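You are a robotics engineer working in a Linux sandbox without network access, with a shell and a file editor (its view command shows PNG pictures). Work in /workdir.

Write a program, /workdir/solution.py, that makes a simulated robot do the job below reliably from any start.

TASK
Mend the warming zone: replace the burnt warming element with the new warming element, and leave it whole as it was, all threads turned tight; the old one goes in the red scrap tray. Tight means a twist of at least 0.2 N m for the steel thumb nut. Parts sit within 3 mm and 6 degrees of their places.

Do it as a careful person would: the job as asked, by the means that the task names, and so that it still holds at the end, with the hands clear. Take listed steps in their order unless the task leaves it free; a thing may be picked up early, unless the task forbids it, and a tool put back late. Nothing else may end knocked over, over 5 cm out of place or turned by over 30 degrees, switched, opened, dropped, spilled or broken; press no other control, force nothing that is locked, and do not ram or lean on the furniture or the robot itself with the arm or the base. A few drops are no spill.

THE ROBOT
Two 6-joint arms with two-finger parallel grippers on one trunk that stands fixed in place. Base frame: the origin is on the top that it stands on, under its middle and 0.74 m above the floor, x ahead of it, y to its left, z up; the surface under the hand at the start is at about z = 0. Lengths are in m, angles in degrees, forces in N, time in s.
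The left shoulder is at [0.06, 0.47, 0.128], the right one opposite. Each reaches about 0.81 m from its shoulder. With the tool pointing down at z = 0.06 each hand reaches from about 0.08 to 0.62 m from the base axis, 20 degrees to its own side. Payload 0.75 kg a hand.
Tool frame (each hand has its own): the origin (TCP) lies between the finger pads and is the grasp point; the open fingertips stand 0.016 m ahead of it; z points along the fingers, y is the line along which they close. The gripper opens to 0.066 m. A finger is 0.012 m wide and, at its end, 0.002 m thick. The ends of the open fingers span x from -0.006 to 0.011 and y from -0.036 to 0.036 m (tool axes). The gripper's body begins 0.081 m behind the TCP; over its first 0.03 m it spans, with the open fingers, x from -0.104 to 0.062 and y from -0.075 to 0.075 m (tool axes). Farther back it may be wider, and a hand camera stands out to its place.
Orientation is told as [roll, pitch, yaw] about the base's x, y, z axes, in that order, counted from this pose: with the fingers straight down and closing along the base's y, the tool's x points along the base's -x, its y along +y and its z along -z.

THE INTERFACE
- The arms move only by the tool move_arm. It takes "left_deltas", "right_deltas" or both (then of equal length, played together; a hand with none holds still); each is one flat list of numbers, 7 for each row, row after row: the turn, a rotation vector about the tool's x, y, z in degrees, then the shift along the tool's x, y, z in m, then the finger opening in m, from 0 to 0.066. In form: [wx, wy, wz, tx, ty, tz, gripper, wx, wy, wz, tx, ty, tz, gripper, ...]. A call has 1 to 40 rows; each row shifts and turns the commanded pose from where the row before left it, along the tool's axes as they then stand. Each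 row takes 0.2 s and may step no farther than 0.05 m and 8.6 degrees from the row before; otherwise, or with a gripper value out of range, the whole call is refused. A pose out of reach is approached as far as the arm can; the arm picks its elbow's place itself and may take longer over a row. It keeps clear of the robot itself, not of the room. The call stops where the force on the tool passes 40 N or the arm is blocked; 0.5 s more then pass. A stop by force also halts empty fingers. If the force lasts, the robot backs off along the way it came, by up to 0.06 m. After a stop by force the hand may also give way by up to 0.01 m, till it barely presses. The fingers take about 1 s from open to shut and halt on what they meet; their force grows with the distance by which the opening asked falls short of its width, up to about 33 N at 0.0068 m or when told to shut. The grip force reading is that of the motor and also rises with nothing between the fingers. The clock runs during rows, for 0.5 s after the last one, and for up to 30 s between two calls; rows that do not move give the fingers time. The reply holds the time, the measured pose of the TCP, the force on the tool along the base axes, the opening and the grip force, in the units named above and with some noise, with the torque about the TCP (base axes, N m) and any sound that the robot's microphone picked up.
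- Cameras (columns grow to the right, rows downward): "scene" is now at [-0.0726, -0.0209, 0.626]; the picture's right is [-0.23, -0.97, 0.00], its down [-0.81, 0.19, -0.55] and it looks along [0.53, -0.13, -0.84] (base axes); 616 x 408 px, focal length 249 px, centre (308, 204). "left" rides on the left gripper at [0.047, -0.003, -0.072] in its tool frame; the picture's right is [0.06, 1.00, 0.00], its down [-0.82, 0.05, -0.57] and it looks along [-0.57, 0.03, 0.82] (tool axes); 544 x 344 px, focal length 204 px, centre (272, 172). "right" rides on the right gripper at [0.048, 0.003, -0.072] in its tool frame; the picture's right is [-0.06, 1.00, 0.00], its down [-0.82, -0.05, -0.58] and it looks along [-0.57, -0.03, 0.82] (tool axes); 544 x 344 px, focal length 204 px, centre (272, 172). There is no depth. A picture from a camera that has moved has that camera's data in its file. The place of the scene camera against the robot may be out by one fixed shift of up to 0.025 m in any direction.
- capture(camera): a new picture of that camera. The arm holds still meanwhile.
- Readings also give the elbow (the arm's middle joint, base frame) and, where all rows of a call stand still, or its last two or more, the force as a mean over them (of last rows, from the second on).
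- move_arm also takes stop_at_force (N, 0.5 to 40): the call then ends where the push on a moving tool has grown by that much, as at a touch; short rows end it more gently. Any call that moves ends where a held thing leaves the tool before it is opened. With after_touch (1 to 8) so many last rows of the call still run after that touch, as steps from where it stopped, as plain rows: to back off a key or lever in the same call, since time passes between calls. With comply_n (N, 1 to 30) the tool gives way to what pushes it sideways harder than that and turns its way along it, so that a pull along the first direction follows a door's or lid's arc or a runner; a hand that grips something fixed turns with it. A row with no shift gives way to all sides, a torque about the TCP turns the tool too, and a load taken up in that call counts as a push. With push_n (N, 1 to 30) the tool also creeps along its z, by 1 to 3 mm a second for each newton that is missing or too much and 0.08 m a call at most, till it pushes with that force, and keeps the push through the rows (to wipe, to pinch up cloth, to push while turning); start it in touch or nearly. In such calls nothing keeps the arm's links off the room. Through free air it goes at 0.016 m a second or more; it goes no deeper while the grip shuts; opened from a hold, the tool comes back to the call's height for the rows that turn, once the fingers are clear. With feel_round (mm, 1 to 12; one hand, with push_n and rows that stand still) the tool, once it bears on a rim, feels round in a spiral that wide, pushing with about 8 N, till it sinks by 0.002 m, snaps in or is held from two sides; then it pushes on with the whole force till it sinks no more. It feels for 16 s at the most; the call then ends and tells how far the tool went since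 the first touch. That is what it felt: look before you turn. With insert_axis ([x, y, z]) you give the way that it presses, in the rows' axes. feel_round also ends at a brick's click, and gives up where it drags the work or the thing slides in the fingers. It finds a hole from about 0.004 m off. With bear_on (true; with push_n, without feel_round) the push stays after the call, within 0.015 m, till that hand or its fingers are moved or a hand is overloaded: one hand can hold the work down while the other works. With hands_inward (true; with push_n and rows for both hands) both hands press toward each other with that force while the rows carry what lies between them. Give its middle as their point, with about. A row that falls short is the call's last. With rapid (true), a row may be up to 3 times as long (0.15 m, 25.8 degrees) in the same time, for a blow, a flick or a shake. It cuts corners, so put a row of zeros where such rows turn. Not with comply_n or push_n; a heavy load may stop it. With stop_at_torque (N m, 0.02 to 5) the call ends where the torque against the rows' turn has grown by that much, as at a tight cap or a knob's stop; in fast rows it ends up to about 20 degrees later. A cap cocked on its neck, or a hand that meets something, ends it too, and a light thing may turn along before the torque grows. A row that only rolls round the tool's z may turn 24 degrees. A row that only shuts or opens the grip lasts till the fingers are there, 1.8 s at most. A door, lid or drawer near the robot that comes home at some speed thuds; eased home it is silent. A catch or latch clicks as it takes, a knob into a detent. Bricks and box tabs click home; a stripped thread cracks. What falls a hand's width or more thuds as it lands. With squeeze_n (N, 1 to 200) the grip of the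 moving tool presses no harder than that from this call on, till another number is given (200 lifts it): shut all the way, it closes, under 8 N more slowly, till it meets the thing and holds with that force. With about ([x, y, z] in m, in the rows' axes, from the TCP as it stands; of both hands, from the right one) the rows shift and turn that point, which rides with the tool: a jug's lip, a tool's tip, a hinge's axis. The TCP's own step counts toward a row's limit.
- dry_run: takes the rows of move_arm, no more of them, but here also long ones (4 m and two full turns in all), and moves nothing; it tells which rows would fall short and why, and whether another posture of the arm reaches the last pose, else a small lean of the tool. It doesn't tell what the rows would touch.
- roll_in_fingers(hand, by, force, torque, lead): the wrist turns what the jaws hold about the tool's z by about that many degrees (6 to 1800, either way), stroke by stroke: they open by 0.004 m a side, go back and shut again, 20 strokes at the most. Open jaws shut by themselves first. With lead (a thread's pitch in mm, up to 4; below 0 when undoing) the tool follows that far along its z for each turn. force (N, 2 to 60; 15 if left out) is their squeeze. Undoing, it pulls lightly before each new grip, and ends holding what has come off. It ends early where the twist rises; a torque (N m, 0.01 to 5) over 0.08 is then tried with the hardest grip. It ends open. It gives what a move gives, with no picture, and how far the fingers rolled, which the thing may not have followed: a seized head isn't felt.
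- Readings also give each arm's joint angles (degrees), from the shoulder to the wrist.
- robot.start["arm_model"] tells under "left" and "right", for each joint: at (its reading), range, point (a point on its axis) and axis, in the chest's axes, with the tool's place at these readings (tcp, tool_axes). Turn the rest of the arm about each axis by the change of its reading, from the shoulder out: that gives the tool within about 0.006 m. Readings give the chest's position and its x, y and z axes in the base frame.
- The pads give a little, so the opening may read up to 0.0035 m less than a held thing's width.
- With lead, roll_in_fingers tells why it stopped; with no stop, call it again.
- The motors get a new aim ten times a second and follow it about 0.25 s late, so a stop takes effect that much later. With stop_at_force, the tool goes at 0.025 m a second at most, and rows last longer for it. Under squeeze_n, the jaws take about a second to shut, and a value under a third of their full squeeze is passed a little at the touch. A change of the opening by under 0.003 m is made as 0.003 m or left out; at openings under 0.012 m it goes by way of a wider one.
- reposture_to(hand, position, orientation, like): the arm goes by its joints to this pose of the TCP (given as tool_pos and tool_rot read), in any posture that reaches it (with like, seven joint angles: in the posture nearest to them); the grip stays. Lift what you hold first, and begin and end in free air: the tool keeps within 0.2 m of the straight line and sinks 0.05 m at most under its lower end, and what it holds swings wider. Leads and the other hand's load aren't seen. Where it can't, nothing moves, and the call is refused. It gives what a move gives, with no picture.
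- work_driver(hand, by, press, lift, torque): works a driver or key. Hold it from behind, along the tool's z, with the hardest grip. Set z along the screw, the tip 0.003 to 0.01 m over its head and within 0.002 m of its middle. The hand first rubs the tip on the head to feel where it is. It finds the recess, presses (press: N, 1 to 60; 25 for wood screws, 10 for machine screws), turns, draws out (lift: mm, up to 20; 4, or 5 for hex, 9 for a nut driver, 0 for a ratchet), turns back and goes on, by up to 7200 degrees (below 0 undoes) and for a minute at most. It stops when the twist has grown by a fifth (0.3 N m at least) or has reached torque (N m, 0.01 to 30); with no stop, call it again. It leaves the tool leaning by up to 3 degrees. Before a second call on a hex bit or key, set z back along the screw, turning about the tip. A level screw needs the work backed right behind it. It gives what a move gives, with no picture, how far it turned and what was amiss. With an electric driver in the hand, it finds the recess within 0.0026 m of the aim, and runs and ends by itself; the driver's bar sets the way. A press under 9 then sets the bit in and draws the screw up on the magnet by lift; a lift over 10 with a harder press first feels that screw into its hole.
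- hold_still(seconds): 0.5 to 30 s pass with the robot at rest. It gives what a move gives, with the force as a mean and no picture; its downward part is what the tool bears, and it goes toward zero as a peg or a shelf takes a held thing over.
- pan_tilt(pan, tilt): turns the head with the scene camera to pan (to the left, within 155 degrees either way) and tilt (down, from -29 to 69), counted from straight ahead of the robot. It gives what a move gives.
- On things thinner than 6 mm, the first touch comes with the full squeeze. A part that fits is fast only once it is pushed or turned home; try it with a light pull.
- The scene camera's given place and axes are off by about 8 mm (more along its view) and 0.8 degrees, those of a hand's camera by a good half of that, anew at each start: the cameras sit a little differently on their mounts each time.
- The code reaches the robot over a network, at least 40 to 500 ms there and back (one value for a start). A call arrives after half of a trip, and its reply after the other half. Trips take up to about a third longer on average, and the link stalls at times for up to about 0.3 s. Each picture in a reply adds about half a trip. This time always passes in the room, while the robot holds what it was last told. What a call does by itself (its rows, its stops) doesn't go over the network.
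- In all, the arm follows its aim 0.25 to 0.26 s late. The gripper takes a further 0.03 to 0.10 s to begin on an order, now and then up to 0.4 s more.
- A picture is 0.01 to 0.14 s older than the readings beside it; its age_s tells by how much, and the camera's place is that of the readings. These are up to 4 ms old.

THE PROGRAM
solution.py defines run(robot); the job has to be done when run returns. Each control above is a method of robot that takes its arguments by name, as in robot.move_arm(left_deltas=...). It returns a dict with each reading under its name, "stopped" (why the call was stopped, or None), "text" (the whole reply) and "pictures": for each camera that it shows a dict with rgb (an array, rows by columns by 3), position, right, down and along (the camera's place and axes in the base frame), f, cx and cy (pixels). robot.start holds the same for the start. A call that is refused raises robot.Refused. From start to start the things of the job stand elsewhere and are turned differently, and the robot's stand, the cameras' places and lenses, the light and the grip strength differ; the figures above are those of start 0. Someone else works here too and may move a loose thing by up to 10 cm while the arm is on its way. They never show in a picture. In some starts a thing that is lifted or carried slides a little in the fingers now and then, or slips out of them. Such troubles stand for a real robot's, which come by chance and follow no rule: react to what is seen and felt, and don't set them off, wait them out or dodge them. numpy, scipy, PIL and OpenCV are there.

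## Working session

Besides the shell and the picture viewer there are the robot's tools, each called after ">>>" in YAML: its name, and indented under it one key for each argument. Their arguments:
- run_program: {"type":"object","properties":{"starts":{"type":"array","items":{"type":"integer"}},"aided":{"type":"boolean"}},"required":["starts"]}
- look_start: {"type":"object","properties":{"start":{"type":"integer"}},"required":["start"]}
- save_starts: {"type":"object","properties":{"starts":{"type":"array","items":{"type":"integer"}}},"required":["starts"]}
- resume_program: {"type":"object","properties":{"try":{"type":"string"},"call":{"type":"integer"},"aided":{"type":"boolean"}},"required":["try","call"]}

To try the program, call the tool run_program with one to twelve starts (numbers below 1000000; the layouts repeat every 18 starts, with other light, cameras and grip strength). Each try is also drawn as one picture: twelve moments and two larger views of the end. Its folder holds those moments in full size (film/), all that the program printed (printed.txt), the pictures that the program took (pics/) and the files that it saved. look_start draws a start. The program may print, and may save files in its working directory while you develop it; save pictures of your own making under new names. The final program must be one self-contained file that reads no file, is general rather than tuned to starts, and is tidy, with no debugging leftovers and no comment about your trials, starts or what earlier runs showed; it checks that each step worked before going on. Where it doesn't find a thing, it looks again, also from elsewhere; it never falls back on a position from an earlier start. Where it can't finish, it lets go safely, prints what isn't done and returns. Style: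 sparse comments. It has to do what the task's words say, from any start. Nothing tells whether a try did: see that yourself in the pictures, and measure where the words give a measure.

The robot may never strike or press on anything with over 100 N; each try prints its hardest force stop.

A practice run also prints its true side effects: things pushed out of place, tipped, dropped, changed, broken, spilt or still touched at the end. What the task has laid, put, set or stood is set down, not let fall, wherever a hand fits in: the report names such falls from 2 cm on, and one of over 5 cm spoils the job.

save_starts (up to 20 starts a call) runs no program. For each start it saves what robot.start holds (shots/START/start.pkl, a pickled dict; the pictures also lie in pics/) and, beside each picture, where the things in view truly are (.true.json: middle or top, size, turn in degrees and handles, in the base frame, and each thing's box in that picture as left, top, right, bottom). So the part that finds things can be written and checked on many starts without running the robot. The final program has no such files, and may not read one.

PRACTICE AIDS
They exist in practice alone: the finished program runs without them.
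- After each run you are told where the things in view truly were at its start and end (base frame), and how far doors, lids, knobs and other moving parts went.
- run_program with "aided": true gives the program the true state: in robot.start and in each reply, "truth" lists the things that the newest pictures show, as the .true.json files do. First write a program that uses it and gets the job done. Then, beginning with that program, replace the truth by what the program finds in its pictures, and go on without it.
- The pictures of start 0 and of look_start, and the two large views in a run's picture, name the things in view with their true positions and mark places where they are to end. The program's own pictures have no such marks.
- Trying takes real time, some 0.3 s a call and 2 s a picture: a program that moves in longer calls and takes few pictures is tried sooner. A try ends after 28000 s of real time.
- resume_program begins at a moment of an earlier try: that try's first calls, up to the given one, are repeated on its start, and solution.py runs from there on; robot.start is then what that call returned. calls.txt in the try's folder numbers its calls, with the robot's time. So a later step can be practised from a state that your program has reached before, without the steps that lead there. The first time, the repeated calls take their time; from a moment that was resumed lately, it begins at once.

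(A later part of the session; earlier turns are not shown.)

```bash
cd /workdir && cat src/40_arm.py; sed -n 55,78p src/30_vision.py
```

```text
# ---------------------------------------------------------------- arms

class Trouble(Exception):
    """A step didn't work."""


def hand(position, yaw, lean=None):
    """The hand pointing down, its camera looking along yaw, and then leaned by a rotation vector."""
    R = euler(yaw=yaw) @ DOWNWARD
    return frame(position, R if lean is None else Rotation.from_rotvec(lean).as_matrix() @ R)


def heading(T):
    return yaw_of(T @ frame(R=DOWNWARD))


def gap(a, b):
    """Shift and turn from pose b to pose a, in the base axes."""
    return np.r_[a[:3, 3] - b[:3, 3], rotvec(a[:3, :3] @ b[:3, :3].T)]


def nudged(T, change):
    return frame(T[:3, 3] + change[:3], Rotation.from_rotvec(change[3:]).as_matrix() @ T[:3, :3])


class Chain:
    JOINTS = [0, 1, 3, 4, 5, 6]

    def __init__(self, model, chest):
        self.zero = np.radians(model["at"])[self.JOINTS]
        self.limits = np.radians(model["range"])[self.JOINTS]
        self.points = apply(chest, model["point"])[self.JOINTS]
        self.axes = unit(np.array(model["axis"])[self.JOINTS] @ chest[:3, :3].T)
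        self.elbow_room = 0.1
        self.tool = chest @ frame(model["tcp"], Rotation.from_matrix(np.transpose(model["tool_axes"])).as_matrix())

    def forward(self, q):
        turns = Rotation.from_rotvec(self.axes * (q - self.zero)[:, None]).as_matrix()
        T, axes, points = np.eye(4), [], []
        for R, axis, point in zip(turns, self.axes, self.points):
            axes.append(T[:3, :3] @ axis)
            points.append(apply(T, point))
            T = T @ frame(point - R @ point, R)
        T = T @ self.tool
        return T, np.c_[np.cross(axes, T[:3, 3] - points), axes].T

    def solve(self, T, q):
        """Joint angles for a pose, found from q; None where it is out of reach."""
        for _ in range(40):
            here, J = self.forward(q)
            error = gap(T, here)
            if np.abs(error).max() < 2e-5:
                return q
            step = J.T @ np.linalg.solve(J @ J.T + 1e-6 * np.eye(6), error)
            q = q + step / max(1.0, np.abs(step).max() / 0.35)
        return None

    def posture(self, T):
        """Joint angles for a pose with the wrist roll inside its range; None where there are none."""
        q = self.zero.copy()
        bearing = [np.arctan2(*(p[:3, 3] - self.points[0])[1::-1]) for p in (T, self.tool)]
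        q[0] += wrap(bearing[0] - bearing[1], 2 * np.pi) * self.axes[0, 2]
        q[5] += np.radians(wrap(heading(T) - heading(self.forward(q)[0]))) * np.sign(self.axes[5, 2])
        q = self.solve(T, q)
        if q is None:
            return None
        q[5] = wrap(q[5], 2 * np.pi)
        return q

    def room(self, q):
        """Degrees left to the nearest joint limit, or till the upper arm leans into the wall beside the table."""
        if q is None:
            return -90.0
        wall = (self.elbow_room - self.stands_out(q)) / 0.2
        return np.degrees(min(*(q - self.limits[:, 0]), *(self.limits[:, 1] - q), wall))

    @staticmethod
    def stands_out(q):
        return 0.06 * np.cos(q[0]) - 0.3 * np.sin(q[1]) * np.sin(q[0])


class Drift:
    """Gaussian-process model of how far the hand truly is from its reading."""

    FIXED = np.r_[np.radians([0.5, 0.7, 0.7, 1, 1, 1]), 0.015, 0.015, 0.004, np.radians([2.5, 2.5, 2.5, 1.2]),
                  [0.001] * 3, np.radians([0.3] * 3)]

    def __init__(self):
        self.seen = []

    def basis(self, T, J):
        swing = np.r_[np.cross(UP, T[:3, 3] - [0.3, 0, 0]), UP]
        return np.c_[J, np.eye(6), swing, np.kron(np.eye(2), T[:3, :3])] * self.FIXED

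    @staticmethod
    def kernel(a, b):
        (qa, Ja, Ba, na), (qb, Jb, Bb, nb) = ([np.array(c) for c in zip(*side)] for side in (a, b))
        apart = np.degrees(np.linalg.norm(qa[:, None, :5] - qb[None, :, :5], axis=2))
        local = 0.2 ** 2 * np.exp(-0.5 * (apart / 35) ** 2)
        local += 0.07 ** 2 * np.exp(-apart / 15 - np.abs(na[:, None] - nb) / 4)
        K = np.einsum("aik,bjk,ab->aibj", Ja, Jb, local * np.radians(1) ** 2) + np.einsum("aik,bjk->aibj", Ba, Bb)
        return K.reshape(6 * len(a), 6 * len(b))

    def add(self, q, T, J, error, noise):
        count = self.seen[-1][0][3] + 1 if self.seen else 0
        self.seen = self.seen[-39:] + [((q, J, self.basis(T, J), count), error, noise + spread(0.2, 0.05))]
        places = [s[0] for s in self.seen]
        K = self.kernel(places, places)
        for i, s in enumerate(self.seen):
            K[6 * i:6 * i + 6, 6 * i:6 * i + 6] += s[2]
        self.inverse = np.linalg.inv(K)
        self.weights = self.inverse @ np.concatenate([s[1] for s in self.seen])

    def predict(self, q, T, J):
        here = [(q, J, self.basis(T, J), self.seen[-1][0][3] + 0.5 if self.seen else 0)]
        own = self.kernel(here, here)
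        if not self.seen:
            return np.zeros(6), own
        K = self.kernel(here, [s[0] for s in self.seen])
        return K @ self.weights, own - K @ self.inverse @ K.T


class Arm:
    """One arm, moved by true poses: makes up for the joints' friction and for the readings' error."""

    SLACK = np.radians([0.14, 1.08, 0.42, 0.125, 0.22, 0.21])
    BIAS = np.radians([0.01, -0.365, -0.055, 0.025, 0.0, 0.01])
    STIFFNESS = np.array([60.0, 265.0, 227.0, 78.0, 50.0, 10.4])
    OPEN = 0.066

    def __init__(self, side, start, call):
        self.side, self.sign, self.call = side, 1 if side == "left" else -1, call
        self.chain = Chain(start["arm_model"][side], frame(start["chest position"], np.transpose(start["chest axes"])))
        self.drift = Drift()
        self.read(start)
        self.command, self.grip, self.bias = self.reading, self.OPEN, self.BIAS
        self.mount = inv(self.reading) @ View(start["pictures"][side]).pose
        self.load = self.hold = None

    def read(self, reply):
        def value(name):
            return np.array(reply[f"{self.side}_{name}"], float)

        self.reading = frame(value("tool_pos"), euler(*value("tool_rot")) @ DOWNWARD)
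        self.q = np.radians(value("joint angles"))[Chain.JOINTS]
        exact = self.chain.solve(self.reading, self.q)
        if exact is not None and np.abs(exact - self.q).max() < 0.02:
            self.q = exact
        self.width, self.force, self.moment = float(value("gripper_width")), value("force"), value("moment")
        self.elbow, self.stopped, self.text = value("elbow"), reply["stopped"], reply["text"]
        if self.stopped:
            self.command = self.reading

    def error(self, q):
        return self.drift.predict(q, *self.chain.forward(q))

    @property
    def pose(self):
        return nudged(self.reading, self.error(self.q)[0])

    @property
    def holding(self):
        return self.load is not None and self.width > 0.0012

    @property
    def lead(self):
        """How far each joint's aim is ahead of the joint."""
        aim = self.chain.solve(self.command, self.q)
        return self.bias if aim is None else aim - self.q

    def posture(self, T):
        q = self.chain.posture(T)
        return None if q is None else self.chain.solve(nudged(T, -self.error(q)[0]), q)

    def reaches(self, T, spare=0.012):
        outward = unit((T[:3, 3] - self.chain.points[0]) * [1, 1, 0])
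        return min(self.chain.room(self.posture(frame(k * spare * outward) @ T)) for k in (0, 1)) > 3

    def within_reach(self, T, room=3.5, spare=0.012):
        """The pose, moved toward the shoulder or away from it as far as it takes."""
        out = (T[:3, 3] - self.chain.points[0]) * [1, 1, 0]
        for shift in np.sign(0.42 - np.linalg.norm(out)) * np.linspace(0, 0.55, 20) ** 2:
            if all(self.chain.room(self.posture(frame(d * unit(out)) @ T)) > room for d in (shift + spare, shift)):
                return frame(shift * unit(out)) @ T
        return T

    def turn(self, q, end):
        """Degrees about the vertical by which the hand turns between two postures."""
        about = np.degrees((end - q)[[0, 5]] @ np.sign(self.chain.axes[[0, 5], 2]))
        return about + wrap(heading(self.chain.forward(end)[0]) - heading(self.chain.forward(q)[0]) - about)

    def plan(self, goals, speed, spin):
        """Joint angles, row by row, along straight lines through the goals."""
        q, path, least = self.q, [], min(0.0, self.chain.room(self.q) - 0.5)
        for goal in goals:
            end = self.posture(goal)
            if self.chain.room(end) < 1:
                raise Trouble(f"the {self.side} hand can't reach {np.round(goal[:3, 3], 3)}")
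            here, turn = self.chain.forward(q)[0], self.turn(q, end)
            rest = gap(self.chain.forward(end)[0] @ at(yaw=turn), here)
            n = int(np.ceil(max(np.linalg.norm(rest[:3]) / (0.2 * speed),
                                (abs(turn) + np.degrees(np.linalg.norm(rest[3:]))) / (0.2 * spin), 1)))
            for k in np.arange(1, n + 1) / n:
                q = self.chain.solve(nudged(here, k * rest) @ at(yaw=-k * turn), q)
                if self.chain.room(q) < least:
                    raise Trouble(f"the {self.side} hand has no way to {np.round(goal[:3, 3], 3)}")
                path.append(q)
        return path

    def send(self, commands, grip=None, **options):
        """Play commanded poses; False where the call was stopped."""
        self.grip = self.grip if grip is None else float(grip)
        rows, last = [], self.command
        for T in commands:
            change = gap(T, last)
            local = untwist(inv(last) @ T)
            most = 23.9 if np.abs(local[:5]).max() < 1e-9 else 8.5
            n = int(np.ceil(max(np.linalg.norm(change[:3]) / 0.049, np.degrees(np.linalg.norm(change[3:])) / most, 1)))
            for _ in range(n):
                following = nudged(last, change / n)
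                step = untwist(inv(last) @ following)
                rows.append(np.round(np.r_[np.degrees(step[3:]), step[:3], self.grip], 7))
                last = following
        for i in range(0, len(rows), 40):
            deltas = np.ravel(rows[i:i + 40]).tolist()
            self.call("move_arm", **{f"{self.side}_deltas": deltas}, **options)
            if f"{self.side} upper arm leant" in self.text and self.q[1] < 0:
                self.chain.elbow_room = min(self.chain.elbow_room, self.chain.stands_out(self.q) - 0.003)
            if self.stopped or np.linalg.norm(gap(last, self.reading)[:3]) > 0.09 and i + 40 >= len(rows):
                self.command = self.reading
                return False
        self.command = last
        return True

    def aim(self, postures, grip=None, **options):
        commands = [self.chain.forward(q)[0] for q in postures]
        if not self.send(commands + commands[-1:], grip, **options):
            raise Trouble(f"the {self.side} hand was stopped: {self.stopped}")

    def move(self, *goals, speed=0.15, spin=38.0, grip=None, **options):
        """Go through true poses, each joint's aim leading it by its slack."""
        self.bias = (self.bias + self.BIAS) / 2
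        lead = np.clip(self.lead, self.bias - self.SLACK, self.bias + self.SLACK)
        mark, postures = self.q, []
        for q in self.plan(goals, speed, spin):
            moved = np.abs(q - mark) > np.radians(0.04) + 0.06 * self.SLACK
            lead = np.where(moved, self.bias + np.sign(q - mark) * self.SLACK, lead)
            mark = np.where(moved, q, mark)
            postures.append(q + lead)
        self.aim(postures, grip, **options)

    def trim(self, miss, weight):
        """Make up a small miss with those joints that do it most finely."""
        J, lead, before = weight @ self.chain.forward(self.q)[1], self.lead, self.q
        lever = np.linalg.norm(J, axis=0)
        choices = []
        for heavy in product((0, 1), repeat=3):
            step = np.linalg.lstsq(J * [*heavy, 1, 1, 1], weight @ miss, rcond=None)[0]
            step *= np.abs(step) * lever > 0.12 * MM
            change = np.where(step == 0, 0, step + self.bias + 0.9 * np.sign(step) * self.SLACK - lead)
            change = np.sign(step) * np.maximum(np.sign(step) * change, 0.8 * np.abs(step))
            scatter = (step != 0) * (np.radians(0.04) * lever + np.minimum(0.06 * np.abs(change) * lever, 0.8 * MM))
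            choices.append((np.sum((J @ step - weight @ miss) ** 2) + scatter @ scatter, change))
        self.aim([self.q + lead + min(choices, key=lambda choice: choice[0])[1]])
        moved, lead = self.q - before, self.lead
        self.bias = np.where(np.abs(moved) > np.radians(0.12), lead - np.sign(moved) * self.SLACK,
                             np.clip(self.bias, lead - self.SLACK, lead + self.SLACK))
        self.bias = np.clip(self.bias, self.BIAS - 0.015, self.BIAS + 0.015)

    def settle(self, goal, tolerance=0.7, tries=4, upright=0.5, point=None, **options):
        """Bring the hand to a true pose in free air, judged at a point of the tool; returns the millimetres left."""
        if apart(goal, self.pose) > 4 * MM or options.get("grip", self.grip) != self.grip:
            self.move(goal, **options)
        arm = np.zeros(3) if point is None else goal[:3, :3] @ point
        weight = np.diag([1, 1, upright, 0.03, 0.03, 0.05]) @ adjoint(frame(-arm))
        for left in range(tries, -1, -1):
            miss = gap(goal, self.pose)
            size = np.linalg.norm(weight @ miss) / MM
            if size < tolerance or not left:
                return size
            if size > 6 and abs(self.force[2]) > 10:
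                raise Trouble(f"something is in the way of the {self.side} hand")
            self.trim(miss, weight)

    def feel(self, distance, lag=3.0, step=2.5):
        """Go up or down by so many millimetres, or till the hand stops following; returns how far it went."""
        start, q, lead = self.reading, self.q, self.lead
        end = self.chain.solve(raised(start, distance * MM), q)
        if end is None:
            raise Trouble(f"the {self.side} hand is at the end of its reach")
        way = np.sign(end - q) * (np.abs(end - q) > np.radians(0.04) + 0.06 * self.SLACK)
        lead = np.where(way * (lead - self.bias) < 0.6 * self.SLACK * np.abs(way), self.bias + way * self.SLACK, lead)
        n = int(np.ceil(abs(distance) / step))
        for k in np.arange(1, n + 1) / n:
            self.aim([self.chain.solve(raised(start, k * distance * MM), q) + lead])
            gone = (self.reading[2, 3] - start[2, 3]) / MM
            behind = abs(k * distance) - abs(gone)
            if behind > lag + 1.5 or behind > lag - 1.5 and -np.sign(distance) * self.force[2] > 7:
                break
        return gone

    def press(self, force):
        """Push with that much more force."""
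        self.aim([self.q + self.lead + self.chain.forward(self.q)[1][:3].T @ force / self.STIFFNESS])

    def relax(self):
        self.aim([self.q + self.bias])

    def roll(self, degrees, rate=115.0, **options):
        """Turn the wrist alone, anticlockwise from above; returns how far it went."""
        before, n = self.q[5], int(np.ceil(abs(degrees) / (0.2 * rate)))
        self.send([self.command @ at(yaw=-degrees * k / n) for k in range(1, n + 1)], **options)
        return np.degrees(self.q[5] - before) * np.sign(self.chain.axes[5, 2])

    def jaws(self, opening):
        self.send([self.command] * 2, opening)

    def rise(self, height=0.125):
        if self.pose[2, 3] < height - 0.01:
            self.move(self.within_reach(raised(self.pose, height - self.pose[2, 3]), 1.2, 0.004), speed=0.1)

    def rest(self):
        goal = hand([0.34, 0.34 * self.sign, 0.23], -30 * self.sign)
        if apart(goal, self.pose) > 0.03:
            self.rise()
            self.move(goal, speed=0.2, grip=self.OPEN)

    def picture(self):
        view = View(self.call("capture", camera=self.side)["pictures"][self.side])
        view.pose = self.pose @ self.mount
        view.blocked = finger_mask(view, self.mount, self.width)
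        return view

    def calibrate(self, first):
        """Find where the camera truly sits on the hand, from the fingers in its pictures."""
        self.rest()
        found = [find_mount(view, self.mount, self.OPEN)
                 for view in (View(first), View(self.call("capture", camera=self.side)["pictures"][self.side]))]
        self.mount = max(found, key=lambda mount: mount[1])[0]

    def locate(self, view, board, others):
        """Correct the view, and what is known of the arm, by the board at its place."""
        error, covariance = self.error(self.q)
        A = adjoint(inv(board) @ frame(nudged(self.reading, error)[:3, 3]))
        covariance = A @ (covariance + spread(1, 0.4)) @ A.T
        fit = Fit([view], BOARD, board, covariance, others, (12, 6, 3, 2, 2))
        if fit.share < 0.55:
            again = Fit([view], BOARD, board, 4 * covariance, others, (40, 25, 12, 6, 3, 2, 2))
            fit = again if again.share > fit.share + 0.1 else fit
        if fit.share < 0.35 or fit.support < 25:
            return False
        view.pose = board @ inv(fit.pose) @ view.pose
        noise = np.linalg.inv(A.T @ fit.information @ A + np.linalg.inv(spread(30, 10)))
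        self.drift.add(self.q, *self.chain.forward(self.q), gap(view.pose @ inv(self.mount), self.reading), noise)
        return True

    def ground(self, uv, height):
        rays = np.concatenate([(uv - self.centre) / self.f, np.ones_like(uv[..., :1])], -1) @ self.pose[:3, :3].T
        return self.eye + rays * (height - self.eye[2]) / np.minimum(rays[..., 2:], -1e-3)

    def shows(self, uv, margin=3):
        h, w = self.blocked.shape
        inside = (uv[..., 0] > margin) & (uv[..., 0] < w - 1 - margin)
        inside &= (uv[..., 1] > margin) & (uv[..., 1] < h - 1 - margin)
        index = np.where(inside[..., None], uv, 0).round().astype(int)
        return inside & ~self.blocked[index[..., 1], index[..., 0]]

    def cover(self, points):
        """Leave out the part of the picture that lies behind these points."""
        hull = cv2.convexHull(np.clip(self.project(points), -9999, 9999).round().astype(np.int32))
        self.blocked = cv2.fillConvexPoly(self.blocked.astype(np.uint8), hull, 1) > 0

    def normals(self, points, tangents, outward=None):
        uv = self.project(points)
        normals = unit(self.project(points + tangents * 1e-4) - uv)[..., ::-1] * [1, -1]
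        if outward is not None:
            normals *= np.sign(((self.project(points + outward * MM) - uv) * normals).sum(-1, keepdims=True))
        return uv, normals
```

```bash
cd /workdir && cat src/50_job.py
```

```text
# ---------------------------------------------------------------- the bench

class Part:
    def __init__(self, name, shape, rest=np.eye(4)):
        self.name, self.shape, self.rest, self.pose = name, shape, rest, None


def level(T, height=0.0):
    return frame([T[0, 3], T[1, 3], height], euler(yaw=yaw_of(T)))


def rim_grasps():
    """Hand poses on an element's wall; the first two keep the terminal in the camera's sight."""
    ways = [(148, 1), (-148, -1)] + [(a, s) for a in (135, -135, 45, -45) for s in (1, -1)]
    return [at(yaw=a) @ hand([0.0602, 0, 0.0245], -90 * s) @ at(pitch=lean) @ at(-1, 0, -8)
            for lean in (0, 15, -15, 30, -30) for a, s in ways]


def head_grasps():
    """Hand poses on the limiter's head, leaning more and more toward the rod for a longer reach."""
    return [at(z=7, pitch=-lean) @ hand([0, 0, 0.016], yaw) @ at(x=-1)
            for yaw in (0, 180) for lean in (0, 10, 20, 30)]


def flat_grasps(pose):
    """Hand poses on the flats of the limiter's head, beside the rod; the first lean least, now and with it upright."""
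    grasps = [at(y=11 * side, z=11, roll=-side * angle) @ hand([0, 0, 0.013], yaw) @ at(x=-1)
              for angle in range(0, 181, 10) for side in (1, -1) for yaw in (90, -90)]
    return sorted(grasps, key=lambda grasp: max(lean_of(grasp), lean_of(pose @ grasp)))


def rod_grasps():
    """Hand poses on the limiter's rod: square to it, or near its tip where it points upward."""
    return [rolled(side * angle, ROD_Z) @ at(x=x, z=ROD_Z, pitch=-lean) @ hand([0, 0, 0.01], yaw) @ at(x=-1)
            for x, lean in ((-35, 0), (-80, 0), (-130, 60), (-130, 75))
            for angle in range(0, 181, 30)[:1 if lean else None] for side in (1, -1) for yaw in (0, 180)]


def lean_of(T):
    return 180 - tilt_of(T)


def finger_points(opening):
    return np.array([(x, side * (opening / 2 / MM + y), 16 - h) for h in (0, 8, 16, 26, 38) for side in (1, -1)
                     for x, y in ((-3 - 0.36 * h, 1 + 0.1 * h), (7 + 0.2 * h, 2 + 0.43 * h))]) * MM


class Bench:
    """What is known of the things on the table, and the means to find, take and carry them."""

    def __init__(self, robot):
        self.robot = robot
        self.arms = self.left, self.right = [Arm(side, robot.start, self.call) for side in ("left", "right")]
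        self.board = self.head = None
        self.setbacks = 0
        self.burnt, self.new = Part("burnt element", BURNT_ELEMENT), Part("new element", NEW_ELEMENT)
        self.limiter, self.tray = Part("limiter", LIMITER, LIMITER_REST), Part("scrap tray", TRAY)
        self.clamps = {arm: Part(f"{arm.side} clamp", CLAMP) for arm in self.arms}
        self.nuts = {arm: Part(f"{arm.side} nut", NUT) for arm in self.arms}
        self.parts = [self.burnt, self.new, self.limiter, self.tray, *self.clamps.values(), *self.nuts.values()]

    def call(self, control, **arguments):
        reply = getattr(self.robot, control)(**arguments)
        if control != "capture":
            for arm in self.arms:
                arm.read(reply)
        return reply

    def things(self, *without):
        return [(part.shape.solids, part.pose) for part in self.parts if part.pose is not None and part not in without]

    def obstacles(self, *without):
        return self.things(*without) + [(BOARD.solids, self.board), (ROBOT, np.eye(4))]

    def palm_room(self, poses, *without):
        """How near the gripper's body comes to things, or to what may stand behind the board."""
        palms = np.concatenate([apply(T, PALM) for T in poses])
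        return clearance(self.obstacles(*without) + [(BACKDROP, self.board)], palms).min()

    def stud(self, arm):
        """The frame of the stud on this arm's side, x toward the element."""
        return self.board @ at(y=STUD_Y * arm.sign, yaw=-90 * arm.sign)

    def nearest(self, pose):
        return min(self.arms, key=lambda arm: np.linalg.norm(pose[:3, 3] - arm.chain.points[0]))

    def use(self, arm):
        for other in self.arms:
            if other is not arm:
                other.rest()

    def overview(self):
        view = View(self.call("capture", camera="scene")["pictures"]["scene"])
        if self.head is not None:
            view.pose = self.board @ self.head
        for arm in self.arms:
            wrist, cube = apply(arm.pose, [0, 0, -0.2]), 0.035 * np.array(list(product((-1, 1), repeat=3)))
            view.cover(np.r_[apply(arm.pose, np.r_[PALM, finger_points(arm.width)]), wrist + cube])
            view.cover(np.r_[wrist + cube, arm.elbow + cube])
            if arm.load:
                underside = apply(arm.pose @ arm.hold, arm.load.shape.underside)
                view.cover(np.r_[underside, underside + 0.03 * UP])
        return view

    def find_board(self):
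        """Turn the head till it sees the board; the head's pictures are set in place by it from then on."""
        self.head = None
        for pan, tilt in ((0, 60), (18, 55), (-18, 55), (0, 45)):
            self.call("pan_tilt", pan=pan, tilt=tilt)
            view = self.overview()
            fit = search([view], BOARD, lying(BOARD, np.eye(4), (0.15, 0.55), (-0.35, 0.35)),
                         spread([10, 10, 15], [0.8, 0.8, 3]), keep=3)
            if fit.share > 0.4 and fit.likeness > 0.45:
                self.board = level(fit.pose) if self.board is None else self.board
                self.head = inv(fit.pose) @ view.pose
                view.pose = self.board @ self.head
                return view
        raise Trouble("the warming zone isn't in sight")

    def find_walls(self, view):
        """Take a wall to stand wherever the table's wood ends beside an arm."""
        def warmths(x, y):
            uv = view.project(np.stack(np.meshgrid(x, y, [0.0]), -1)[:, :, 0])
            return np.where(view.shows(uv), warmth(sample(view.smooth, uv)), -1)

        wood = np.percentile(warmths(np.arange(0.08, 0.4, 0.01), np.arange(-0.35, 0.35, 0.01)), 60)
        plate = np.median(warmth(sample(view.smooth, view.spots([self.board], border(*PLATE, 14, -12, 9) * MM))))
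        beyond = np.arange(0.1, 0.3, 0.004)
        for arm in self.arms:
            row = warmths(np.arange(0.15, 0.55, 0.005), arm.chain.points[0, 1] + arm.sign * beyond)
            wooden = (row > plate + 0.65 * (wood - plate)).sum(1) >= 10
            arm.chain.elbow_room = beyond[max(np.cumprod(wooden).sum() - 3, 0)]

    def anchor(self, arm):
        """Tie an arm's readings to the board; the first arm also says where the board stands."""
        self.use(arm)
        for x, y, z, yaw in ((-50, 50, 220, -45), (-60, 10, 170, 0), (0, 70, 150, -90)):
            arm.move(arm.within_reach(self.board @ hand(np.array([x, y * arm.sign, z]) * MM, yaw * arm.sign), spare=0.025))
            if not any(other.drift.seen for other in self.arms):
                view, (bx, by) = arm.picture(), self.board[:2, 3]
                fit = search([view], BOARD, lying(BOARD, np.eye(4), (bx - 0.07, bx + 0.07), (by - 0.07, by + 0.07)),
                             spread(12, 3), keep=3)
                if fit.share > 0.4:
                    self.board = frame(gap(arm.pose, self.board @ inv(fit.pose) @ arm.pose)[:3] * [1, 1, 0]) @ self.board
            self.look(arm)
        if len(arm.drift.seen) < 2:
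            raise Trouble(f"the {arm.side} hand doesn't see the warming zone")

    def look(self, arm):
        """A picture from the hand, which brings up to date where the hand is and how it holds its load."""
        view = arm.picture()
        if arm.load:
            self.watch(arm, view)
        if np.linalg.norm((view.eye - self.board[:3, 3])[:2]) < 0.3:
            arm.locate(view, self.board, self.things(self.tray))
        if arm.load:
            arm.load.pose = view.pose @ inv(arm.mount) @ arm.hold
        return view

    def check_hold(self, arm):
        part = arm.load
        part.pose = arm.pose @ arm.hold
        if not arm.holding:
            arm.load = None
            raise Trouble(f"the {part.name} has left the fingers")

    def watch(self, arm, view):
        self.check_hold(arm)
        blocked = view.blocked
        view.blocked = blocked & (arm.load is not self.limiter)
        fit = follow(view, arm.load.shape, arm.load.pose, arm.hold)
        view.blocked = blocked
        if fit.share > 0.45:
            arm.hold = inv(arm.pose) @ fit.pose
            arm.load.pose = fit.pose

    def candidates(self, views, part, x, y, others):
        """Fits of a part where it was, then lying flat on a stretch of the table, then propped on something there."""
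        shape = part.shape
        flat = spread([6, 6, 1], [0.3, 0.3, 6]) if part is self.tray else spread([6, 6, 3], [1, 1, 6])
        if part.pose is not None:
            yield polish(views, shape, part.pose, flat / 4 if part is self.tray else spread(3, 2), others)
        yield search(views, shape, lying(shape, part.rest, x, y), flat, others)
        if part is self.limiter and len(views) > 1:
            rests = [at(z=z, pitch=(tip - z) / 2.6) for z in range(-4, 50, 10) for tip in range(-12, 60, 22)]
            poses = np.concatenate([likeliest(views, shape, lying(shape, rest, x, y)) for rest in rests])
            for angle in (0, 90, -90):
                yield search(views, shape, poses @ rolled(angle, ROD_Z), spread(5, [10, 4, 4]), others, keep=12)
            for z in (11, 25, 35, 45):
                yield search(views, shape, lying(shape, at(z=z, pitch=90), x, y), spread(4, [10, 2, 2]), others, keep=12)
        elif part in (self.burnt, self.new):
            poses = np.concatenate([lying(shape, at(z=z), x, y) for z in (0, 15, 30)])
            yield search(views, shape, poses, spread([6, 6, 10], [8, 8, 6]), others)

    def seek(self, views, part, x, y):
        others, fit = self.things(self.tray, self.burnt, self.new, part), None
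        for other in self.candidates(views, part, x, y, others):
            fit = other if fit is None or other.merit > fit.merit + 0.05 else fit
            if fit.merit > 1.5:
                break
        if len(views) > 1 and part is not self.tray:
            fit = best_turn(views, part.shape, fit, others)
        bars = {self.tray: (0.3, 0.6, 0.0), self.limiter: (0.2, 1.15, 0.45)}.get(part, (0.4, 1.1, 0.0))
        if np.less((fit.likeness, fit.merit, fit.weakest), bars).any():
            return False
        part.pose = fit.pose
        return True

    def seek_from_head(self, part):
        return self.seek([self.overview()], part, (0.04, 0.56), (-0.52, 0.52))

    def things_moved(self, load):
        """Follow the loose things with the head; True where one no longer lies where it did."""
        view, moved = self.overview(), False
        for part in (self.new, self.tray, self.limiter):
            if part is load:
                continue
            before, stretch = part.pose, part.pose[:2, 3:] + [-0.12, 0.12]
            bar = view.likeness(part.shape, [before])[0] + 0.1
            if view.likeness(part.shape, lying(part.shape, part.rest, *stretch)).max() > bar:
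                self.seek([view], part, *stretch)
            if np.linalg.norm(gap(part.pose, before)[:2]) > 0.01 and view.likeness(part.shape, [part.pose])[0] > bar:
                moved = True
            else:
                part.pose = before
        return moved

    def hover(self, arm, point, aside, height):
        """Look down on a point from one side, and from as near to it as the arm gets."""
        arm.rise()
        aside += (0, 30, -30)[self.setbacks // 2 % 3]
        yaw = np.degrees(np.arctan2(*(point - arm.chain.points[0])[1::-1])) + aside * arm.sign
        for ahead, turn in product((0, 0.03, 0.06, 0.1), (0, 25, -25)):
            goal = arm.within_reach(hand([point[0] + ahead, point[1], height], yaw + turn) @ at(x=30), spare=0.02)
            if clearance([(ROBOT, np.eye(4))], apply(goal, PALM)).min() > 0.015:
                break
        arm.move(goal, grip=Arm.OPEN)
        return self.look(arm)

    def find(self, arm, part):
        """Find a part in two of the hand's pictures: where it was last, where the head sees it, then all round."""
        self.use(arm)

        def places():
            if part.pose is not None:
                yield part.pose[:3, 3]
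            arm.rest()
            if self.seek_from_head(part):
                yield part.pose[:3, 3]
            for x, y in ((0.3, 0.3), (0.17, 0.22), (0.17, 0.05), (0.33, 0.1), (0.28, -0.05)):
                yield np.array([x, y * arm.sign, 0])

        for place in places():
            for _ in range(2):
                views = [self.hover(arm, place, aside, height) for aside, height in ((-50, 0.2), (50, 0.17))]
                if not self.seek(views, part, *(place[:2, None] + [-0.13, 0.13])):
                    break
                if np.linalg.norm((part.pose[:3, 3] - place)[:2]) < 0.05:
                    return
                place = part.pose[:3, 3]
        raise Trouble(f"the {part.name} isn't to be found")

    def track(self, view, part, shift=2.5, turn=1.5):
        others = self.things(self.tray, self.burnt, self.new, part)
        fit = Fit([view], part.shape, part.pose, spread(shift, turn), others, (8, 5, 3, 2, 2))
        if fit.share < 0.7:
            other = polish([view], part.shape, part.pose, spread(1.5 * shift, 2 * turn), others)
            fit = other if other.merit > fit.merit + 0.1 else fit
        if fit.merit < 0.85 or fit.weakest < 0.25:
            raise Trouble(f"the {part.name} isn't where it was")
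        part.pose = fit.pose

    def widths(self, part, grasp):
        """What the fingers read when shut on a part, and the opening with which they go round it."""
        if part is not self.limiter:
            return 0.0086, 0.026
        if grasp[0, 3] < -0.025:
            return 0.003, 0.026
        return (0.0367, 0.056) if abs(grasp[1, 1]) > 0.7 else (0.0207, 0.04)

    def grasp_room(self, arm, part, pose, grasp):
        T = pose @ grasp
        if lean_of(T) > 43 or not arm.reaches(T) or not arm.reaches(raised(T, 0.04)):
            return -1.0
        fingers = apply(T, finger_points(self.widths(part, grasp)[1]))
        return min(*clearance(self.obstacles(part, self.tray), fingers), *fingers[:, 2], self.palm_room([T], part) + MM)

    def choose_grasp(self, arm, part, target):
        """The first grasp that has room here and at the target, else here alone; failing that, the roomiest."""
        grasps = head_grasps() * int(abs(part.pose[2, 1]) < 0.45) + flat_grasps(part.pose) + rod_grasps()
        grasps = grasps if part is self.limiter else rim_grasps()
        for there in ([] if target is None else [target]) + [part.pose]:
            for grasp in grasps:
                if self.grasp_room(arm, part, part.pose, grasp) > 2 * MM and self.grasp_room(arm, part, there, grasp) >= 0:
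                    return grasp
        grasp = max(grasps, key=partial(self.grasp_room, arm, part, part.pose))
        if self.grasp_room(arm, part, part.pose, grasp) < 0:
            raise Trouble(f"the {part.name} is out of the {arm.side} hand's reach")
        return grasp

    def take(self, arm, part, target=None):
        """Grip a part that has just been seen, following it on the way down."""
        grasp = self.choose_grasp(arm, part, target)
        width, opening = self.widths(part, grasp)
        above = part.pose @ grasp @ at(z=-55)
        arm.move(arm.within_reach(raised(above, max(0.13 - above[2, 3], 0))), grip=opening)
        for height in (55, 24):
            goal = part.pose @ grasp @ at(z=-height)
            if height < 30 or arm.reaches(goal, 0.003):
                arm.settle(goal, 1.2, 1 + (height < 30), speed=0.1)
                self.track(self.look(arm), part)
        arm.settle(part.pose @ grasp @ at(z=-22), 1.2, 2)
        arm.settle(part.pose @ grasp, 0.9, 2, upright=0.8, speed=0.03)
        self.track(self.look(arm), part, 1.5, 1.0)
        if arm.settle(part.pose @ grasp, 0.8, 5, upright=0.8) > 3:
            raise Trouble(f"the fingers don't get round the {part.name}")
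        arm.jaws(0.0)
        if abs(arm.width - width) > 0.004:
            arm.jaws(opening)
            raise Trouble(f"the fingers missed the {part.name}")
        arm.load, arm.hold = part, inv(arm.pose) @ part.pose
        self.look(arm)

    def release(self, arm):
        if arm.load:
            arm.load.pose = arm.pose @ arm.hold
        arm.relax()
        if not arm.grip:
            arm.jaws(min(arm.width + 0.012, Arm.OPEN))
        arm.load = None
        arm.move(arm.within_reach(arm.pose @ at(z=-24), 1.05, 0.0), speed=0.05)

    def route(self, arm, target):
        """Poses of the load on the lowest way that passes over everything."""
        start, grasp, obstacles = arm.load.pose, inv(arm.hold), self.obstacles(arm.load)
        end = arm.posture(raised(target, 0.02) @ grasp)
        if arm.chain.room(end) < 1:
            raise Trouble(f"the {arm.side} hand can't bring the {arm.load.name} there")
        turn = arm.turn(arm.q, end)
        *_, sine, cosine = Rotation.from_matrix(target[:3, :3] @ start[:3, :3].T).as_quat()
        turn += wrap(2 * np.degrees(np.arctan2(sine, cosine)) - turn)
        lean = rotvec(start[:3, :3].T @ euler(yaw=-turn) @ target[:3, :3])
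        a, b = start[:3, 3], target[:3, 3]
        side = np.sign(apply(inv(self.board), a + b - self.board[:3, 3])[1])
        arc = apply(self.board, np.array([(-60, 10), (-105, 65), (-105, 130)]) @ [[1, 0, 0], [0, side, 0]] * MM)
        body = np.r_[arm.load.shape.underside, apply(grasp, PALM)]
        best = None
        for via, pace in product(([], arc, arc[::-1]), ((0, 1), (0, 0.4), (0.6, 1))):
            corners = np.array([a, *via, b]) * [1, 1, 0]
            length = np.r_[0, np.cumsum(np.linalg.norm(np.diff(corners, axis=0), axis=1))] + 1e-6
            n = int(max(length[-1] / 0.02, abs(turn) / (pace[1] - pace[0]) / 7, 16 * np.linalg.norm(lean), 2))
            poses = [frame([np.interp(k * length[-1], length, c) for c in corners.T],
                           euler(yaw=turn * np.interp(k, pace, (0, 1))) @ start[:3, :3]
                           @ Rotation.from_rotvec(lean * min(1, 3 * k)).as_matrix()) for k in np.linspace(0, 1, n + 1)]
            points = np.array([apply(T, body) for T in poses])
            heights = 0.014 - points[..., 2].min(1)
            for z in np.arange(0.01, 0.15, 0.004):
                close = clearance(obstacles, points.reshape(-1, 3) + z * UP).reshape(n + 1, -1).min(1) < 0.011
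                heights = np.maximum(heights, close * (z + 0.004))
            heights[[0, -1]] = np.maximum(heights[[0, -1]], [a[2], b[2] + 0.012])
            heights = maximum_filter1d(heights, 3)
            if heights.max() > 0.14:
                continue
            cost, poses = heights.max() + 0.05 * length[-1], [raised(T, z) for T, z in zip(poses, heights)]
            cost += 0.1 * (self.palm_room([T @ grasp for T in poses], arm.load) <= 0)
            if best is None or cost < best[0] - 1e-4:
                try:
                    arm.plan([T @ grasp for T in poses], 1.0, 200.0)
                    best = cost, poses
                except Trouble:
                    continue
        if best is None:
            raise Trouble(f"there is no free way for the {arm.load.name}")
        return best[1]

    def carry(self, arm, where):
        """Bring the load over the pose that where() names, checking the hold and the way; returns that pose."""
        for _ in range(6):
            target, hold = where(), arm.hold
            poses = self.route(arm, target)
            for leg in [poses[:1], *np.array_split(poses[1:], len(poses) // 14 + 1)]:
                arm.move(*(T @ inv(arm.hold) for T in leg), speed=0.11 if len(leg) > 1 else 0.05)
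                if len(leg) == 1:
                    arm.settle(leg[0] @ inv(arm.hold), 2.5, 1, upright=1)
                self.look(arm)
                if self.things_moved(arm.load) or apart(hold, arm.hold, 0.12) > 0.008:
                    break
            else:
                return target
        raise Trouble(f"the {arm.load.name} keeps sliding")

    def bring(self, arm, target, tolerance, looks=3, point=np.zeros(3)):
        """Hold the load at a pose, as the camera sees it."""
        for _ in range(looks):
            arm.settle(target @ inv(arm.hold), tolerance, 3, 0.35, apply(arm.hold, point), speed=0.04)
            self.look(arm)
            miss = untwist(inv(target @ frame(point)) @ arm.load.pose @ frame(point))
            if np.linalg.norm(miss * [1, 1, 0.35, 0.03, 0.03, 0.05]) < 1.2 * tolerance * MM:
                return

    def set_down(self, arm, target):
        self.bring(arm, raised(target, 0.009), 2.0, 1)
        arm.feel(-22)
        self.release(arm)

    def put_aside(self, arm):
        part = arm.load
        self.set_down(arm, self.carry(arm, partial(self.free_spot, arm)))
        part.pose = level(part.pose) @ part.rest

    def free_spot(self, arm):
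        """A pose for the load on bare table: well away from other things, well within reach and not far off."""
        part, grasp = arm.load, inv(arm.hold)
        rests = [part.rest @ tip for a in range(0, 181, 5) for tip in (rolled(a), rolled(-a), at(pitch=min(a, 50)))]
        rest = min(rests, key=lambda rest: max(lean_of(rest @ grasp), 43))
        poses = np.array([at(x, y, yaw=yaw) @ rest for x in range(95, int(self.board[0, 3] / MM) + 60, 10)
                          for y in range(-300, 301, 20) for yaw in range(0, 360, 30)])
        body = np.r_[part.shape.underside[::3], apply(grasp, finger_points(arm.width + 0.02)[:4])]
        points = (body @ poses[:, :3, :3].transpose(0, 2, 1) + poses[:, None, :3, 3]) * [1, 1, 0] + 0.005 * UP
        room = clearance(self.obstacles(part), points.reshape(-1, 3)).reshape(len(poses), -1).min(1)
        free = (room > 0.008) & (points[..., 0].min(1) > 0.05) & (points[..., 0].max(1) < self.board[0, 3] + 0.1)
        poses, room = poses[free], room[free]
        far = np.array([apart(part.pose, T) for T in poses])
        stretch = np.linalg.norm((poses @ grasp)[:, :2, 3] - arm.chain.points[0, :2], axis=1)
        for T in poses[np.argsort(0.1 * far - np.minimum(room, 0.045) + np.maximum(stretch, 0.5))[:400]]:
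            if arm.reaches(T @ grasp, 0.03) and self.palm_room([T @ grasp], part) > 0.012:
                with suppress(Trouble):
                    self.route(arm, T)
                    return T
        raise Trouble(f"there is no room to put the {part.name} down")
```

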